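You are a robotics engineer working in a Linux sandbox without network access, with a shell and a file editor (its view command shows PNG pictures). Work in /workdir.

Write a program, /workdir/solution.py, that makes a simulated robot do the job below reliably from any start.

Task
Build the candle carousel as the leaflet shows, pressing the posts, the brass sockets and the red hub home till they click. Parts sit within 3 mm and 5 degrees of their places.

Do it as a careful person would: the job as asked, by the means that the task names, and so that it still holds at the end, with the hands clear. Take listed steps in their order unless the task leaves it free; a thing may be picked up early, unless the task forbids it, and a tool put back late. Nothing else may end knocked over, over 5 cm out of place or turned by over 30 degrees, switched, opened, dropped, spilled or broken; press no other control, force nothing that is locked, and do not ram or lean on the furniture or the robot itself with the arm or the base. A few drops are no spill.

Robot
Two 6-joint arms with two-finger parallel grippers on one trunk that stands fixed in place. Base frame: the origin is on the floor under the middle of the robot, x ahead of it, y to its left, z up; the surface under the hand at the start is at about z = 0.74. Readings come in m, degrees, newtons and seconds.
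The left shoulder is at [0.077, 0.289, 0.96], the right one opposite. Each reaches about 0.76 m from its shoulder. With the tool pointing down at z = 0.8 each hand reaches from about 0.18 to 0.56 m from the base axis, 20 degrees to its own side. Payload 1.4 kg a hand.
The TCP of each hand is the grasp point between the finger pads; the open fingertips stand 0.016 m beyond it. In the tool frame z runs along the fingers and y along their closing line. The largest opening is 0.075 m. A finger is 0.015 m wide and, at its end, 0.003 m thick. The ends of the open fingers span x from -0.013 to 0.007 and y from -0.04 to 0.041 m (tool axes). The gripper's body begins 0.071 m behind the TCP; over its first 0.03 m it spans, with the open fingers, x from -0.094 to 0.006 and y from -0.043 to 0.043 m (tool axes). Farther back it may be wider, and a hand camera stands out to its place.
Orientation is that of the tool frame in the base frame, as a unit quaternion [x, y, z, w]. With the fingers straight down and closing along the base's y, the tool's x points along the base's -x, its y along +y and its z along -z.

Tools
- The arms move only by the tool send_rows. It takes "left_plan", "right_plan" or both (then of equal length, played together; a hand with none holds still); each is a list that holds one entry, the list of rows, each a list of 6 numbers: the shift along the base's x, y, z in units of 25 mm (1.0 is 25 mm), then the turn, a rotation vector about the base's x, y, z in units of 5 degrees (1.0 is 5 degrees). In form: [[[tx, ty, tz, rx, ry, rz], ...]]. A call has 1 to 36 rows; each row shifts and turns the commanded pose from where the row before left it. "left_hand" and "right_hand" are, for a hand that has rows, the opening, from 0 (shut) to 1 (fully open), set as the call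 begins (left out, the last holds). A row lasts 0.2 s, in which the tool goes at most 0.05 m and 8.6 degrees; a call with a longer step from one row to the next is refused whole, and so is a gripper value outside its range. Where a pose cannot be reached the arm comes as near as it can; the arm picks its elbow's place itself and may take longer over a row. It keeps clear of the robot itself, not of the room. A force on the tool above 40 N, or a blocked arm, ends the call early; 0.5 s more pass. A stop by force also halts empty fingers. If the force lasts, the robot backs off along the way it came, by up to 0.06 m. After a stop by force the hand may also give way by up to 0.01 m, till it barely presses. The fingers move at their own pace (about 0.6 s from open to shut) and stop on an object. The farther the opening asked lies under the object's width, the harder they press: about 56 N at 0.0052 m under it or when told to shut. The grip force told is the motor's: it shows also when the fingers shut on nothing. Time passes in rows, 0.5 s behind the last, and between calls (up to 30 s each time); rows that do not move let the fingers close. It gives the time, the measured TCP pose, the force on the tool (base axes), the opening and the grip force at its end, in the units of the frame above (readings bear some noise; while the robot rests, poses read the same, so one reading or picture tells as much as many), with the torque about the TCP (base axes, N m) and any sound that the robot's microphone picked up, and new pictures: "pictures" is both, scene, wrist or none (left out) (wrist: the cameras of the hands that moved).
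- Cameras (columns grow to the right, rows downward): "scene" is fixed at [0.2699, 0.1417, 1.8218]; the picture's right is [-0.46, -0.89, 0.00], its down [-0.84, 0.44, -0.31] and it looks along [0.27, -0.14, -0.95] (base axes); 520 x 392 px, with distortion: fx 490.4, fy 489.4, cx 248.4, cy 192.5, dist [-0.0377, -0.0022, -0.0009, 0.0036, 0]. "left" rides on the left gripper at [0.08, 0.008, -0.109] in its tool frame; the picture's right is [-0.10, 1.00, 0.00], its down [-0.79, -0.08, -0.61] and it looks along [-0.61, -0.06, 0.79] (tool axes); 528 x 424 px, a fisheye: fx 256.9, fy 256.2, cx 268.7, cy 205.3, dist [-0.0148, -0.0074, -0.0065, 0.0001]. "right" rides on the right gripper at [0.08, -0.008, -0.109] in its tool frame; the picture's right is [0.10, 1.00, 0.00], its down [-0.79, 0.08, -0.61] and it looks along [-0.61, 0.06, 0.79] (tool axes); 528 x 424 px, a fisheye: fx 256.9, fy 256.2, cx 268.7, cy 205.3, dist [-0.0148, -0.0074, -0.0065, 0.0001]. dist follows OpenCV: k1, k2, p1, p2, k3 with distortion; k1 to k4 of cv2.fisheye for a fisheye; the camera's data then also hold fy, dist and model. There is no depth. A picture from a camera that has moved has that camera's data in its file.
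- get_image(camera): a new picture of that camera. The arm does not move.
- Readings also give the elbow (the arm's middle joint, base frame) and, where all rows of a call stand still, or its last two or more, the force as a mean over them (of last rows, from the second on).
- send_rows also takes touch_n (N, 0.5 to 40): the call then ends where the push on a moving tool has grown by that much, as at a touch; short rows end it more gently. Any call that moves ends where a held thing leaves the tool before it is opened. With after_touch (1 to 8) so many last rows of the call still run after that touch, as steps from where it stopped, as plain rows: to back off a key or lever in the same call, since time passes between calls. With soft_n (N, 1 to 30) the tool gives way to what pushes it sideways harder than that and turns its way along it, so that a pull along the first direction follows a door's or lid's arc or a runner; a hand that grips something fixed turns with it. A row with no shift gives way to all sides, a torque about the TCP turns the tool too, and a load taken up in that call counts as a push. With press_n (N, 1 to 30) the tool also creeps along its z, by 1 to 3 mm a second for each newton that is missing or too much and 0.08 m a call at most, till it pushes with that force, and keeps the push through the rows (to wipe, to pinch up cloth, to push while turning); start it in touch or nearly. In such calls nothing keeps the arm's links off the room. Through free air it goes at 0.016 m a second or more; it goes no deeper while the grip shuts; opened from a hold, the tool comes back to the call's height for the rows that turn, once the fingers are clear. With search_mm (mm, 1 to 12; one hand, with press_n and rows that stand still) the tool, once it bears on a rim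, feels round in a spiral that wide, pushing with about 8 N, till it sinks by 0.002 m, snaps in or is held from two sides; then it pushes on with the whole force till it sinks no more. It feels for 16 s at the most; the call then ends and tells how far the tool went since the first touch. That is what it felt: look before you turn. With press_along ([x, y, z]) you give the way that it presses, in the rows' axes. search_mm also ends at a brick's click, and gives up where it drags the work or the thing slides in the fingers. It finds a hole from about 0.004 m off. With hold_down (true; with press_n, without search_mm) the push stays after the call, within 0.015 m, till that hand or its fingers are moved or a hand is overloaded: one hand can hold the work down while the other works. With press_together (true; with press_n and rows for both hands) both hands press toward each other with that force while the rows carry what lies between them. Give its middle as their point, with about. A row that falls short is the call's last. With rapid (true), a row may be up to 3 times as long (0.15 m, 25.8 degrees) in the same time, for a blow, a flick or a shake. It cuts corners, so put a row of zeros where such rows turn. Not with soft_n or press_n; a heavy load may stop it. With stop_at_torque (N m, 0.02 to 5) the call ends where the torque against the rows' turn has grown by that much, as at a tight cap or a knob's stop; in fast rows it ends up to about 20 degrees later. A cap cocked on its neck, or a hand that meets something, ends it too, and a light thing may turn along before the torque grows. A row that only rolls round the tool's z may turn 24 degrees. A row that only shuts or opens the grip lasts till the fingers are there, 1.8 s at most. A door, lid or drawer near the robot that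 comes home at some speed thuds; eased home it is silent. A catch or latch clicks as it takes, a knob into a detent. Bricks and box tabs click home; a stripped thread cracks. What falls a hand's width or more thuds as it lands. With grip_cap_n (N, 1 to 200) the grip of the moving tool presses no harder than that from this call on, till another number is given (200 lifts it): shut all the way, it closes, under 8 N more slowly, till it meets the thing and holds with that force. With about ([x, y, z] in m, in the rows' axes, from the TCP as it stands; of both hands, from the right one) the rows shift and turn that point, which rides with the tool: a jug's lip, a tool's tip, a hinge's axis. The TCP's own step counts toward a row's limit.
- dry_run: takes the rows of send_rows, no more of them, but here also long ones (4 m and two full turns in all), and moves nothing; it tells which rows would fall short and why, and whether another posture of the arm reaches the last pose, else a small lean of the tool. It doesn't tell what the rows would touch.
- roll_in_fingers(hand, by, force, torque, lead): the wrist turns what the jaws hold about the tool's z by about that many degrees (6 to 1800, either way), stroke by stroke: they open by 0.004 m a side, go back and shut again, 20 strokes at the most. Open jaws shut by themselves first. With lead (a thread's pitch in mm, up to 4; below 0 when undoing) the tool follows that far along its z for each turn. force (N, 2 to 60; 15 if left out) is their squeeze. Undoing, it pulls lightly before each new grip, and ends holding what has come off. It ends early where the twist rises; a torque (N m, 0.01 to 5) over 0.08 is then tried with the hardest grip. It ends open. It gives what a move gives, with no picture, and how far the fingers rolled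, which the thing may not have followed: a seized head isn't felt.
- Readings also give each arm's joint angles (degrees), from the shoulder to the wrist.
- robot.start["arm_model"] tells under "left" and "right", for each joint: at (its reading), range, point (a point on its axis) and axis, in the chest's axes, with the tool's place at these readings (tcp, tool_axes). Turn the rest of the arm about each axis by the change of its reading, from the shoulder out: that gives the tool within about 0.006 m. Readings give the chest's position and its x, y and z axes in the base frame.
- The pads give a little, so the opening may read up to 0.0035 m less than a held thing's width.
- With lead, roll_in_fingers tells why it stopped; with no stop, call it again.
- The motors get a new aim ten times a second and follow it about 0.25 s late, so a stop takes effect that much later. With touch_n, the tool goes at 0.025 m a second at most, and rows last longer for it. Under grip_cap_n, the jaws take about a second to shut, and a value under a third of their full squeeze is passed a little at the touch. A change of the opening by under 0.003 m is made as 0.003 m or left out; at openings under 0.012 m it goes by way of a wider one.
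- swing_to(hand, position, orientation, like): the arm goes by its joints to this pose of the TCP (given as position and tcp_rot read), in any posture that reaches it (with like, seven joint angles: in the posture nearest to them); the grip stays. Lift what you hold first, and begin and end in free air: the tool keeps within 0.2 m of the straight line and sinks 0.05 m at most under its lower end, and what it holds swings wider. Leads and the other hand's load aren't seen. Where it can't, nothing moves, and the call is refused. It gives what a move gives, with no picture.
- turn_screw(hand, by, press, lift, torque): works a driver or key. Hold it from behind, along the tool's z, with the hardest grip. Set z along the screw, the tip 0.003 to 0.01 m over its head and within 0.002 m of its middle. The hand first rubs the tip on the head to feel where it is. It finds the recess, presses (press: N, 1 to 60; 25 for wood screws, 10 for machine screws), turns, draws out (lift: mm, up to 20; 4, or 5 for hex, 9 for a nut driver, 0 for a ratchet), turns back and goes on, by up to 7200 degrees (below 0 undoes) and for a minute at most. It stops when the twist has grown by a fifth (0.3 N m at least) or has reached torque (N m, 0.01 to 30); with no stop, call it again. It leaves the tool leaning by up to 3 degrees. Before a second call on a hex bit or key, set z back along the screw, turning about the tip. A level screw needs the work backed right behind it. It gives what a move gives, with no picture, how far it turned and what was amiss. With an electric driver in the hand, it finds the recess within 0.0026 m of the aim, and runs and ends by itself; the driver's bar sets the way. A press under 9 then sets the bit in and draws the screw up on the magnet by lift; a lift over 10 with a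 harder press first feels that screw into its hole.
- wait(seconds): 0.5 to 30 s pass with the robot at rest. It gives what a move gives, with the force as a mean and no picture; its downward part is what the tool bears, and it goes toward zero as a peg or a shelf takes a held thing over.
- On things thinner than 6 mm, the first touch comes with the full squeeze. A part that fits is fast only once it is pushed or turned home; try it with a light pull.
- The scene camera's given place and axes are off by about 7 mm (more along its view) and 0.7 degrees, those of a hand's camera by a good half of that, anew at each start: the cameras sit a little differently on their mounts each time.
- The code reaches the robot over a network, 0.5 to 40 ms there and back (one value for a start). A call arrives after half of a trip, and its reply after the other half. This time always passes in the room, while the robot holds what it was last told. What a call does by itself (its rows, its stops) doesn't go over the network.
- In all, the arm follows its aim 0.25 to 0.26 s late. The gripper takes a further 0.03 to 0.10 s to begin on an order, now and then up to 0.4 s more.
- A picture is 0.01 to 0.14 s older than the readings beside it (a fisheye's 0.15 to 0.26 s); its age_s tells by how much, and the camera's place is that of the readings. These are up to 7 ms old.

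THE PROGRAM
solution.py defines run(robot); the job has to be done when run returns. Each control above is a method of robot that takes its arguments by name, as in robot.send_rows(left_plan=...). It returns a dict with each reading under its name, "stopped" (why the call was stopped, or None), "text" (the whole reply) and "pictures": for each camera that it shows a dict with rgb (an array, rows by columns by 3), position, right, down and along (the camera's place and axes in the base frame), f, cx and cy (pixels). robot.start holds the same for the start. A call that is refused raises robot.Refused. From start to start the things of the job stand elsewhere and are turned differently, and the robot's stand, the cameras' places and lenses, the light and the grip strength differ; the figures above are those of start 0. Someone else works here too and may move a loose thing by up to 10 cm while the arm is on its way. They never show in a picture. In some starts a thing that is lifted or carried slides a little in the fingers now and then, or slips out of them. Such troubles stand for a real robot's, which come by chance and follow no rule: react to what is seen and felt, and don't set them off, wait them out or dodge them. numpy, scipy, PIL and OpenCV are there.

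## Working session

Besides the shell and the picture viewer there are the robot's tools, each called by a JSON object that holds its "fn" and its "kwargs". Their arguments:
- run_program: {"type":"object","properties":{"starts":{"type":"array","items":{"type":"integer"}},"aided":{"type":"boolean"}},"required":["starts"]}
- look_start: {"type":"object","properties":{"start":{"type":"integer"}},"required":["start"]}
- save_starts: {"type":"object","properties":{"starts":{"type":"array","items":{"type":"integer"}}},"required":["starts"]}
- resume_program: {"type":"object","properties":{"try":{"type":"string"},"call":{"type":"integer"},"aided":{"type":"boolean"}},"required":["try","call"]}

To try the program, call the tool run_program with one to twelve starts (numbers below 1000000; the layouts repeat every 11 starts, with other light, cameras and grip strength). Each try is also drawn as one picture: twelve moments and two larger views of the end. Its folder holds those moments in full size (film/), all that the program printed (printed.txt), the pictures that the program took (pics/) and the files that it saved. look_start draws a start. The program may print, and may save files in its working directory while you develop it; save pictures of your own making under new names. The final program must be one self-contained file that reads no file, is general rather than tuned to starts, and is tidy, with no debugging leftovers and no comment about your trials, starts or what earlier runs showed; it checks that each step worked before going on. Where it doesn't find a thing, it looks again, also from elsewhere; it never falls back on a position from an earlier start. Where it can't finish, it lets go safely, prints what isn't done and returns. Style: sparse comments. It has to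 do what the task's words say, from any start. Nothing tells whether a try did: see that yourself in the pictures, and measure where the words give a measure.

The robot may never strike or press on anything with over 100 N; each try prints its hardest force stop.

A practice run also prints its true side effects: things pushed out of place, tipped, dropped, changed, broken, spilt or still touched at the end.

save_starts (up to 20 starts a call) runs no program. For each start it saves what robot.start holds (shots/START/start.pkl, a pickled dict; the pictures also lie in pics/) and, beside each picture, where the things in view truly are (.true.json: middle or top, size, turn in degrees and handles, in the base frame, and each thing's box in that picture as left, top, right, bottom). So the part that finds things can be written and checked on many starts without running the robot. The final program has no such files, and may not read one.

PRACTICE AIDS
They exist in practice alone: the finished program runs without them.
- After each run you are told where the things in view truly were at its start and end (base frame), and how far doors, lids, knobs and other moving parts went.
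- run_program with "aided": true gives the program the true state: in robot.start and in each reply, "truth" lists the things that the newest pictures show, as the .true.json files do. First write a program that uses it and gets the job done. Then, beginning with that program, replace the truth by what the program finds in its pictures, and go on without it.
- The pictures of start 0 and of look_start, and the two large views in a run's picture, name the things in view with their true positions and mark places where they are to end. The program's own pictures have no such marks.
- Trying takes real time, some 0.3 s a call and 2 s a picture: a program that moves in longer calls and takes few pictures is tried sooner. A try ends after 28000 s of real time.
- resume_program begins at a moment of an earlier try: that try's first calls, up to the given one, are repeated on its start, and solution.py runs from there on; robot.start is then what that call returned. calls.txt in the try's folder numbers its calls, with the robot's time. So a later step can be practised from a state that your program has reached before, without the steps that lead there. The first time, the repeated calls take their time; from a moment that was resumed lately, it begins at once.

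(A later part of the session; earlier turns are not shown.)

```bash
cd /workdir; ls; wc -l src/*.py; cat src/10_geom.py src/20_parts.py src/30_world.py
```

```text
dev
pics
runs
shots
solution.py
src
start0
view
   221 src/10_geom.py
    64 src/20_parts.py
   248 src/30_world.py
   323 src/40_see.py
   363 src/50_arm.py
   330 src/60_bench.py
   428 src/70_job.py
   310 src/80_run.py
  2287 total
"""Builds the candle carousel.

A Kalman filter holds the arms' errors, the cameras' mounts and the pose of every part; it is
updated by matching the parts' outlines to the pictures. One arm works while the other watches.
"""
import re
from contextlib import contextmanager, suppress
from itertools import product

import cv2
import numpy as np
from scipy.sparse.csgraph import dijkstra
from scipy.spatial import ConvexHull
from scipy.spatial.transform import Rotation

MM = 0.001
DEG = np.pi / 180
TABLE = 0.74
UP = np.array([0.0, 0.0, 1.0])
RANDOM = np.random.default_rng(0)
norm = np.linalg.norm


# ---------------------------------------------------------------- poses

def pose(position=(0, 0, 0), turn=(0, 0, 0)):
    T = np.zeros(np.shape(turn)[:-1] + (4, 4))
    T[..., :3, :3] = Rotation.from_rotvec(turn).as_matrix()
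    T[..., :3, 3], T[..., 3, 3] = position, 1
    return T


def place(x=0.0, y=0.0, z=0.0, yaw=0.0):
    """A pose from millimetres and degrees."""
    return pose(np.array([x, y, z]) * MM, UP * yaw * DEG)


DOWN = pose(turn=(0, np.pi, 0))


def inverse(T):
    return np.linalg.inv(T)


def apply(T, points):
    return points @ np.swapaxes(T[..., :3, :3], -1, -2) + (T[..., None, :3, 3] if T.ndim > 2 else T[:3, 3])


def shifted(T, shift):
    T = T.copy()
    T[..., :3, 3] += shift
    return T


def turn_between(A, B):
    """The rotation vector, in base axes, that takes pose A to pose B."""
    return Rotation.from_matrix(B[..., :3, :3] @ np.swapaxes(A[..., :3, :3], -1, -2)).as_rotvec()


def adjoint(T):
    R = T[:3, :3]
    return np.block([[R, np.cross(T[:3, 3], R.T).T], [np.zeros((3, 3)), R]])


def unit(v):
    return v / (norm(v, axis=-1, keepdims=True) + 1e-12)


def heading(v):
    return np.arctan2(v[1], v[0])


def wrap(angle, period=2 * np.pi):
    return (angle + period / 2) % period - period / 2


def ramp(x, low, high):
    return np.clip((x - low) / (high - low), 0, 1)


def spread(mm_xy, mm_z, deg_tilt, deg_yaw):
    return np.array([mm_xy * MM, mm_xy * MM, mm_z * MM, deg_tilt * DEG, deg_tilt * DEG, deg_yaw * DEG])


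# ---------------------------------------------------------------- solids

class Solid:
    """Mesh edges (ends and the two face normals) for outlines, and balls for clearance."""
    hides = True

    def finish(self, colour, edges, balls):
        self.colour = colour
        self.a, self.b, self.n0, self.n1 = (np.array(e, float) for e in zip(*edges))
        self.balls = np.array(balls, float).reshape(-1, 4)
        ends = np.vstack([self.a, self.b])
        self.low, self.high = ends.min(0), ends.max(0)
        self.middle, self.size = (self.low + self.high) / 2, norm(self.high - self.low) / 2

    def outline(self, eye):
        view = eye - self.a
        return ((view * self.n0).sum(1) > 0) != ((view * self.n1).sum(1) > 0)


class Lathe(Solid):
    """A body of revolution about z; the profile lists (radius, height) in mm from the bottom up."""

    def __init__(self, colour, profile, at=(0, 0)):
        profile = np.array(profile, float) * MM
        self.at = np.array([*at, 0.0]) * MM
        self.r, self.z = profile[:, 0], profile[:, 1] + 1e-7 * np.arange(len(profile))
        self.radius = self.r.max()
        sides = int(np.clip(self.radius / MM * 1.5, 24, 120))
        step = 2 * np.pi / sides
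        closed = np.vstack([[0, profile[0, 1] - 1e-9], profile, [0, profile[-1, 1] + 1e-9]])
        along = unit(np.diff(closed, axis=0))
        normals = np.c_[along[:, 1], -along[:, 0]]

        def swept(rz, angle):
            return np.array([rz[0] * np.cos(angle), rz[0] * np.sin(angle), rz[1]])

        edges = []
        for t in np.arange(sides) * step:
            for i, p in enumerate(profile):
                before, after = normals[i], normals[i + 1]
                if p[0] > 0 and before[0] * after[1] > before[1] * after[0]:
                    edges.append((swept(p, t) + self.at, swept(p, t + step) + self.at,
                                  swept(before, t + step / 2), swept(after, t + step / 2)))
                if i + 1 < len(profile):
                    edges.append((swept(p, t) + self.at, swept(profile[i + 1], t) + self.at,
                                  swept(after, t - step / 2), swept(after, t + step / 2)))
        if self.radius < 15 * MM:
            heights = np.linspace(self.z[0], self.z[-1], int((self.z[-1] - self.z[0]) / (5 * MM)) + 2)
            balls = [[*self.at[:2], z, min(np.interp(z, self.z, self.r), z - self.z[0], self.z[-1] - z)]
                     for z in heights]
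        else:
            angles = np.arange(0, 2 * np.pi, 8 * MM / self.radius)
            balls = [[*(swept((self.radius, self.z[-1]), t) + self.at), 0] for t in angles]
        self.finish(colour, edges, balls)

    def distance(self, points):
        p = points - self.at
        side = np.hypot(p[..., 0], p[..., 1]) - self.radius
        end = np.maximum(self.z[0] - p[..., 2], p[..., 2] - self.z[-1])
        return np.hypot(np.maximum(side, 0), np.maximum(end, 0)) + np.minimum(np.maximum(side, end), 0)

    def hit(self, eye, rays, margin):
        """How far along each ray the solid begins."""
        with np.errstate(divide='ignore', invalid='ignore'):
            t0, t1 = (self.low - margin - eye) / rays, (self.high + margin - eye) / rays
        near, far = np.maximum(np.minimum(t0, t1).max(1), 0), np.maximum(t0, t1).min(1)
        depth = np.full(len(rays), np.inf)
        k = np.flatnonzero(near < far)
        t = near[k, None] + (far - near)[k, None] * np.linspace(0.002, 0.998, 24)
        p = eye - self.at + rays[k, None] * t[..., None]
        inside = np.hypot(p[..., 0], p[..., 1]) < np.interp(p[..., 2], self.z, self.r) + margin
        depth[k] = np.where(inside, t, np.inf).min(1)
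        return depth


class Block(Solid):
    """The convex hull of corners given in mm."""

    def __init__(self, colour, corners):
        hull = ConvexHull(np.array(corners, float) * MM)
        self.planes = np.unique(hull.equations.round(7), axis=0)
        edges, balls = [], []
        for i, face in enumerate(hull.simplices):
            for k, j in enumerate(hull.neighbors[i]):
                n0, n1 = hull.equations[i, :3], hull.equations[j, :3]
                if j > i and n0 @ n1 < 0.99999:
                    a, b = hull.points[np.delete(face, k)]
                    edges.append((a, b, n0, n1))
                    balls += list(np.linspace(a, b, int(norm(b - a) / (9 * MM)) + 2))
        balls = np.array(balls)
        balls = balls[np.unique(np.round(balls / (4 * MM)), axis=0, return_index=True)[1]]
        self.finish(colour, edges, np.c_[balls, np.zeros(len(balls))])

    def distance(self, points):
        faces = (points @ self.planes[:, :3].T + self.planes[:, 3]).max(-1)
        box = norm(np.maximum(np.maximum(self.low - points, points - self.high), 0), axis=-1)
        return np.where(faces > 0, np.maximum(faces, box), faces)

    def hit(self, eye, rays, margin):
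        rate = rays @ self.planes[:, :3].T + 1e-12
        t = (margin - self.planes[:, :3] @ eye - self.planes[:, 3]) / rate
        near, far = np.where(rate < 0, t, 0).max(1), np.where(rate > 0, t, np.inf).min(1)
        return np.where(near < far, near, np.inf)


class Hole(Solid):
    """The dark mouth of a hole in a level face."""
    hides = False

    def __init__(self, at, radius, sides=20):
        angles = at[3] * DEG + (np.arange(sides + 1) + 0.5) * 2 * np.pi / sides
        out = np.c_[np.cos(angles), np.sin(angles), 0 * angles]
        rim = (np.array(at[:3]) + out * radius / np.cos(np.pi / sides)) * MM
        out = (out[1:] + out[:-1]) * 1e-3
        self.finish('hole', list(zip(rim[:-1], rim[1:], out + UP, out - UP)), [])

    def outline(self, eye):
        return unit(eye - self.a)[:, 2] > 0.2


def box(colour, xs, ys, zs, corner=0.0, bevel=0.0):
    """A box with its upright edges rounded by `corner` and its level edges cut by `bevel`."""
    angles = np.array([0, 30, 60, 90]) * DEG if corner else [0]
    levels = {(zs[0], bevel), (zs[0] + bevel, 0), (zs[1] - bevel, 0), (zs[1], bevel)}
    return Block(colour, [(x + sx * ((corner - cut) * np.cos(t) - corner), y + sy * ((corner - cut) * np.sin(t) - corner), z)
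                          for x, sx in zip(xs, (-1, 1)) for y, sy in zip(ys, (-1, 1))
                          for z, cut in sorted(levels) for t in angles])


def disc(colour, radius, height, bevel):
    return Lathe(colour, [(radius - bevel, 0), (radius, bevel), (radius, height - bevel), (radius - bevel, height)])


def polar(radius, angle, z):
    return radius * np.cos(angle * DEG), radius * np.sin(angle * DEG), z, angle


# ---------------------------------------------------------------- the kit, in mm

BASE_TOP = 22
POST_HOLES = [(0, 78, BASE_TOP, 0), (0, -78, BASE_TOP, 0)]
SOCKET_HOLES = [polar(90, a, BASE_TOP + 0.4) for a in (0, 125, -125)]
TREE_HOLES = [polar(37.1, a, 10.4) for a in (0, 120, 240)]
VANE_HOLES = [polar(19, a, 24) for a in range(0, 360, 60)]
TRAY_PLACES = {'post': [(26, y, 20) for y in (50, 100)], 'candle': [(26, y, 6.4) for y in (0, -50, -100)],
               'tree': [(-26, y, 20) for y in (125, 75, 25)], 'socket': [(-26, y, 20) for y in (-25, -75, -125)]}
RACK_PLACES = [(0, 45 * (i - 2.5), 26.2) for i in range(6)]


def vane_solids():
    c, s = np.cos(35 * DEG), np.sin(35 * DEG)
    blade = [(x, side * w * c - t * s, 6 + side * w * s + t * c)
             for x, w in ((36, 9), (87, 21.7), (96.5, 18.7), (101.5, 8)) for side in (-1, 1) for t in (-1.4, 1.4)]
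    return [box('wood', (-4.2, 42.2), (-5, 5), (0, 12)), Block('wood', blade), box('wood', (-4, 4), (-4, 4), (-17, 0))]


def kit_shapes():
    """Each part's origin lies on its axis, where it comes to rest on the part beneath it."""
    return {
        'base': [disc('wood', 112, BASE_TOP, 0.5), Lathe('brass', [(8.8, BASE_TOP), (8.8, 25.8)]),
                 *[Hole(h, 5.25) for h in POST_HOLES], *[Hole(h, 4.1) for h in SOCKET_HOLES]],
        'pin': [Lathe(None, [(2.5, 0), (2.5, 20), (0.8, 24)])],
        'tray': [box('wood', (-46, 46), (-145, 145), (0, 20), 4.5, 0.6)],
        'rack': [box('wood', (-48.5, 9.5), (-135, 135), (0, 26), 4.5, 0.8)],
        'post': [Lathe('wood', [(3.6, -13.3), (4.85, -11.8), (4.85, 0)]),
                 Lathe('wood', [(9.3, 0), (9.3, 12), (7.3, 15.2), (9.5, 22), (7.45, 30.3), (7.45, 121), (8.2, 122.6),
                                (8.2, 130.8)]),
                 Lathe('wood', [(3.85, 130.8), (3.85, 143.3), (2, 147)])],
        'turntable': [Lathe('rim', [(51.5, 0), (52, 0.5), (52, 6)]), Lathe('white', [(52, 10), (52, 10.4)]),
                      Lathe('wood', [(9.8, 10.4), (9.8, 30.2), (6.9, 34.2)]),
                      Lathe('wood', [(3.5, 34.2), (3.5, 166.5), (1.4, 169.6)]), *[Hole(h, 4.4) for h in TREE_HOLES]],
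        'tree': [Lathe('wood', [(2.9, -7.5), (4, -6.3), (4, 0), (6.35, 0), (6.35, 6.3)]),
                 Lathe('green', [(11.7, 6.3), (11.7, 15.1), (7.5, 20.9), (9.2, 22.7), (9.2, 30), (5.5, 36),
                                 (6.8, 37.7), (6.8, 42.1), (0.3, 54.5)])],
        'bar': [box('red', (-13, 13), (-94.5, 94.5), (0, 12), 6, 1), Hole((0, 0, 12, 0), 5),
                *[Hole((0, y, 12, 0), 4.4) for y in (-78, 78)]],
        'socket': [Lathe('brass', [(2.8, -10.6), (3.75, -9.3), (3.75, 0)]),
                   Lathe('brass', [(13.5, 0), (13.5, 3.8), (10.25, 3.8), (10.25, 19.3)]), Hole((0, 0, 19.3, 0), 7.5)],
        'candle': [Lathe('red', [(6.9, 0), (6.9, 61.1), (2, 68.4)]), Lathe(None, [(0.7, 68), (0.7, 71)])],
        'hub': [disc('red', 29, 24, 0.8), *[Hole(h, 4.4, 4) for h in VANE_HOLES]],
        'vane': vane_solids(),
    }


# Slices of a finger: z, x of its far edge, y of its inner and outer face.
FINGER = [(16, -8, 0, 3), (-3, -20, 0, 6.5), (-25, -37, 1, 12), (-42, -54, 2, 17), (-62, -94, 3, 24), (-71, -94, 3, 24)]


def finger_solids(side):
    return [Block(None, [(x, side * y, z) for z, far, *ys in FINGER[i:j] for x in (far, 7) for y in ys])
            for i, j in ((0, 2), (1, 4), (3, 6))]


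def hand_solids(camera):
    x, y, z = camera / MM
    return [box(None, (-94, 6), (-43, 43), (-101, -71)), Lathe(None, [(32, -190), (32, -101)], (-44, 0)),
            Block(None, [(x + a, y + b, z + c) for a, c in ((-11, -8), (11, 8), (25, -10), (3, -26)) for b in (-13, 13)]),
            Block(None, [(a, b + y * (a > 0), c + d) for a, c in ((-14, -135), (x + 8, z - 10))
                         for b in (-8, 8) for d in (-8, 8)])]


# ---------------------------------------------------------------- what is known

class World:
    """The filter's state: small corrections to nominal poses and joint readings."""

    def __init__(self):
        self.x, self.P = np.zeros(0), np.zeros((0, 0))
        self.bodies, self.focus = [], np.zeros(3)

    def add(self, sd):
        first = len(self.x)
        self.x = np.r_[self.x, np.zeros(len(sd))]
        self.P = np.pad(self.P, (0, len(sd)))
        k = np.arange(first, len(self.x))
        self.P[k, k] = np.square(sd)
        return k

    def save(self):
        return self.x.copy(), self.P.copy(), [(b, b.parent, b.nominal, b.known) for b in self.bodies]

    def restore(self, saved):
        self.x, self.P = saved[0].copy(), saved[1].copy()
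        for body, *state in saved[2]:
            body.parent, body.nominal, body.known = state


class Body:
    """A rigid thing, posed relative to its parent."""

    def __init__(self, world, kind, solids=(), parent=None, nominal=np.eye(4), sd=None):
        self.world, self.kind, self.solids, self.parent, self.nominal = world, kind, solids, parent, nominal
        self.k = None if sd is None else world.add(sd)
        self.known = True
        world.bodies.append(self)

    def local(self):
        if self.k is None:
            return self.nominal
        x = self.world.x[self.k]
        return self.nominal @ pose(x[:3], x[3:])

    def pose(self):
        return self.local() if self.parent is None else self.parent.pose() @ self.local()

    def jacobian(self):
        """The twist, about the base origin, for a change of the state."""
        J = np.zeros((6, len(self.world.x))) if self.parent is None else self.parent.jacobian()
        if self.k is not None:
            J[:, self.k] += adjoint(self.pose())
        return J

    def put(self, parent, nominal, sd, about=None):
        """Starts afresh at this pose."""
        self.parent, self.nominal, self.known = parent, nominal, True
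        self.world.x[self.k] = 0
        self.world.P[self.k] = self.world.P[:, self.k] = 0
        self.loosen(sd, about)

    def loosen(self, sd, about=None):
        """Adds doubt, given in base axes or in the frame `about` on the body."""
        T = self.pose()
        A = adjoint(inverse(T) @ pose(T[:3, 3]) if about is None else about) * sd
        self.world.P[np.ix_(self.k, self.k)] += A @ A.T

    def corners(self):
        return np.vstack([np.vstack([s.a, s.b]) for s in self.solids])

    def rides_on(self, other):
        return self is other or self.parent is not None and self.parent.rides_on(other)

    def group(self):
        return [b for b in self.world.bodies if b.rides_on(self) and b.solids]

    def present(self):
        return self.known and (self.parent is None or self.parent.present())


class Chain:
    """An arm's kinematics; every method also takes a stack of postures."""
    JOINTS = [0, 1, 3, 4, 5, 6]

    def __init__(self, model, chest, root=lambda: np.eye(4)):
        self.root = root
        self.at = np.array(model['at'])[self.JOINTS] * DEG
        self.low, self.high = np.array(model['range'])[self.JOINTS].T * DEG
        self.points = np.array(model['point'])[self.JOINTS] + chest
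        self.axes = unit(np.array(model['axis'])[self.JOINTS])
        self.tool = pose(np.array(model['tcp']) + chest, Rotation.from_matrix(np.transpose(model['tool_axes'])).as_rotvec())
        self.twists = np.zeros((6, 4, 4))
        self.twists[:, :3, :3] = np.cross(np.eye(3), self.axes[:, None])
        self.twists[:, :3, 3] = np.cross(self.points, self.axes)

    def forward(self, q):
        """The tool's pose, and a point on and the direction of each joint's axis."""
        angle = (q - self.at)[..., None, None]
        T = np.eye(4) + np.sin(angle) * self.twists + (1 - np.cos(angle)) * (self.twists @ self.twists)
        T[..., 0, :, :] = self.root() @ T[..., 0, :, :]
        for j in range(1, 6):
            T[..., j, :, :] = T[..., j - 1, :, :] @ T[..., j, :, :]
        R = T[..., :3, :3]
        points = (R @ self.points[..., None])[..., 0] + T[..., :3, 3]
        return T[..., 5, :, :] @ self.tool, points, (R @ self.axes[..., None])[..., 0]

    def jacobian(self, q, point=None):
        T, points, axes = self.forward(q)
        point = T[..., None, :3, 3] if point is None else point
        return np.swapaxes(np.concatenate([np.cross(axes, point - points), axes], -1), -1, -2)

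    def solve(self, target, q, rounds=25):
        q = np.array(np.broadcast_to(q, target.shape[:-2] + (6,)))
        for _ in range(rounds):
            T, J = self.forward(q)[0], self.jacobian(q)
            error = np.concatenate([target[..., :3, 3] - T[..., :3, 3], turn_between(T, target)], -1)
            if np.abs(error).max() < 1e-6:
                break
            Jt = np.swapaxes(J, -1, -2)
            step = np.linalg.solve(Jt @ J + 1e-5 * np.eye(6), Jt @ error[..., None])[..., 0]
            q = np.clip(q + step / np.maximum(np.abs(step).max(-1, keepdims=True) / 0.4, 1), self.low, self.high)
        return q, np.abs(error).max(-1) < 1e-4

    def weight(self, q):
        """A rough gravity torque at each joint."""
        T, points, axes = self.forward(q)
        hand = T[..., :3, 3] + T[..., :3, :3] @ [-0.04, 0, -0.1]
        middles = np.concatenate([(points[..., 1:5, :] + points[..., 2:, :]) / 2, hand[..., None, :]], -2)
        carried = np.triu(np.ones((6, 6)))[:, 1:] * [1.4, 1.0, 0.45, 0.35, 0.8]
        moment = carried @ middles - carried.sum(1)[:, None] * points
        return (axes * np.cross(moment, -9.81 * UP)).sum(-1)


class Hand(Body):
    """Where an arm's hand truly is: the joint readings plus offsets, sag and backlash.

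    `model` is the arm as the robot reckons it. `chain` is the true one, whose root is such that the two nearly agree
    in the home posture."""
    SAG = np.array([0, 0.04, 0.045, 0.35, 0.62, 0]) * DEG
    LASH = np.array([0.155, 0, 0, 0.065, 0.12, 0.073]) * DEG
    SCATTER = np.array([0.14, 0.07, 0.06, 0.09, 0.13, 0.12]) * DEG
    MEMORY = np.array([0.3, 3, 3, 3, 1.5, 1.5]) * DEG

    def __init__(self, world, side, start):
        self.side, build = side, (start['arm_model'][side], np.array(start['chest position']))
        self.model, self.chain = Chain(*build), Chain(*build, self.root)
        self.home = self.model.solve(shifted(DOWN, (0.28, self.model.points[0, 1], 0.88)), self.model.at, 60)[0]
        self.slack = world.add(np.full(3, 2 * MM))
        self.offsets = world.add(np.array([0.7, 0.7, 0.7, 2.6, 2.2, 2.5]) * DEG)
        self.sags = world.add(np.array([0, 0.04, 0.05, 0.15, 0.3, 0.2]) * DEG)
        self.scatter = world.add(self.SCATTER)
        self.q, self.play = self.joints(start), np.zeros(6)
        self.cached_root = self.cached = None, None
        mount = inverse(self.model.forward(self.q)[0]) @ camera_pose(start['pictures'][side])
        super().__init__(world, 'hand', hand_solids(mount[:3, 3]))
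        self.camera = Body(world, 'camera', (), self, mount, spread(2.8, 5.5, 0.35, 0.35))
        self.fingers = [Body(world, 'finger', finger_solids(s), self) for s in (-1, 1)]
        self.read(start)

    def joints(self, reply):
        """The joint readings, refined by the finer reading of the tool's position."""
        q = np.array(reply[self.side + '_joint angles'])[Chain.JOINTS] * DEG
        J = self.model.jacobian(q)[:3]
        error = np.array(reply[self.side + '_position']) - self.model.forward(q)[0][:3, 3]
        return q + J.T @ np.linalg.solve(J @ J.T + 0.004 * np.eye(3), error)

    def read(self, reply):
        q = self.joints(reply)
        change = q - self.q
        self.q, self.play = q, np.clip(self.play + change, -self.LASH, self.LASH)
        keep = np.exp(-(np.abs(change) + 0.05 * np.abs(change).max()) / self.MEMORY)
        world, k = self.world, self.scatter
        world.x[k] *= keep
        world.P[k] *= keep[:, None]
        world.P[:, k] *= keep
        world.P[k, k] += (1 - keep ** 2) * self.SCATTER ** 2
        self.width = reply[self.side + '_width']
        for finger, s in zip(self.fingers, (-1, 1)):
            finger.nominal = pose((0, s * self.width / 2, 0))

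    def error(self, q):
        """True minus read joint angles in posture q, apart from backlash and scatter."""
        x = self.world.x
        return x[self.offsets] + (self.SAG + x[self.sags]) * self.model.weight(q)

    def true_joints(self):
        return self.q + self.error(self.q) + self.world.x[self.scatter] - self.play

    def root(self):
        x = self.world.x
        key = x[self.slack[0]:self.scatter[0]].tobytes()
        if key != self.cached_root[0]:
            true = self.home + self.error(self.home)
            ideal, sagged, off = self.model.forward(np.array([self.home, true - x[self.offsets], true]))[0]
            raised = ideal @ inverse(sagged)
            self.cached_root = key, shifted(raised, x[self.slack] + (ideal - raised @ off)[:3, 3])
        return self.cached_root[1]

    def local(self):
        key = self.q.tobytes() + self.world.x[self.slack[0]:self.scatter[-1] + 1].tobytes()
        if key != self.cached[0]:
            self.cached = key, self.chain.forward(self.true_joints())[0]
        return self.cached[1]

    def jacobian(self):
        q = np.array([self.true_joints(), self.home])
        twists, weights = self.chain.jacobian(q, np.zeros(3)), self.model.weight(q)
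        J = np.zeros((6, len(self.world.x)))
        J[:, self.offsets] = J[:, self.scatter] = twists[0]
        J[:3, self.offsets] -= self.model.jacobian(self.home)[:3]
        J[:3, self.slack] = np.eye(3)
        J[:, self.sags] = twists[0] * weights[0] - twists[1] * weights[1]
        return J

    def links(self, q):
        """Balls around the arm from the wrist up to the shoulder."""
        p = self.chain.forward(q)[1]
        balls = [(p[..., 4, :], 0.038), ((p[..., 4, :] + p[..., 3, :]) / 2, 0.04)]
        balls += [(p[..., j, :] + (p[..., j - 1, :] - p[..., j, :]) * t, 0.05) for j in (3, 2) for t in np.arange(5) / 5]
        return np.stack([b for b, _ in balls], -2), np.array([r for _, r in balls])


@contextmanager
def left_out(*bodies):
    """Reckons as if these bodies were not there."""
    known = [body.known for body in bodies]
    for body in bodies:
        body.known = False
    try:
        yield
    finally:
        for body, was in zip(bodies, known):
            body.known = was


@contextmanager
def supposed(body, parent, nominal):
    """Reckons as if a body stood there."""
    saved = body.world.save()
    body.put(parent, nominal, np.zeros(6))
    try:
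        yield
    finally:
        body.world.restore(saved)


def camera_pose(picture):
    axes = np.c_[picture['right'], picture['down'], picture['along']]
    return pose(picture['position'], Rotation.from_matrix(axes).as_rotvec())
```

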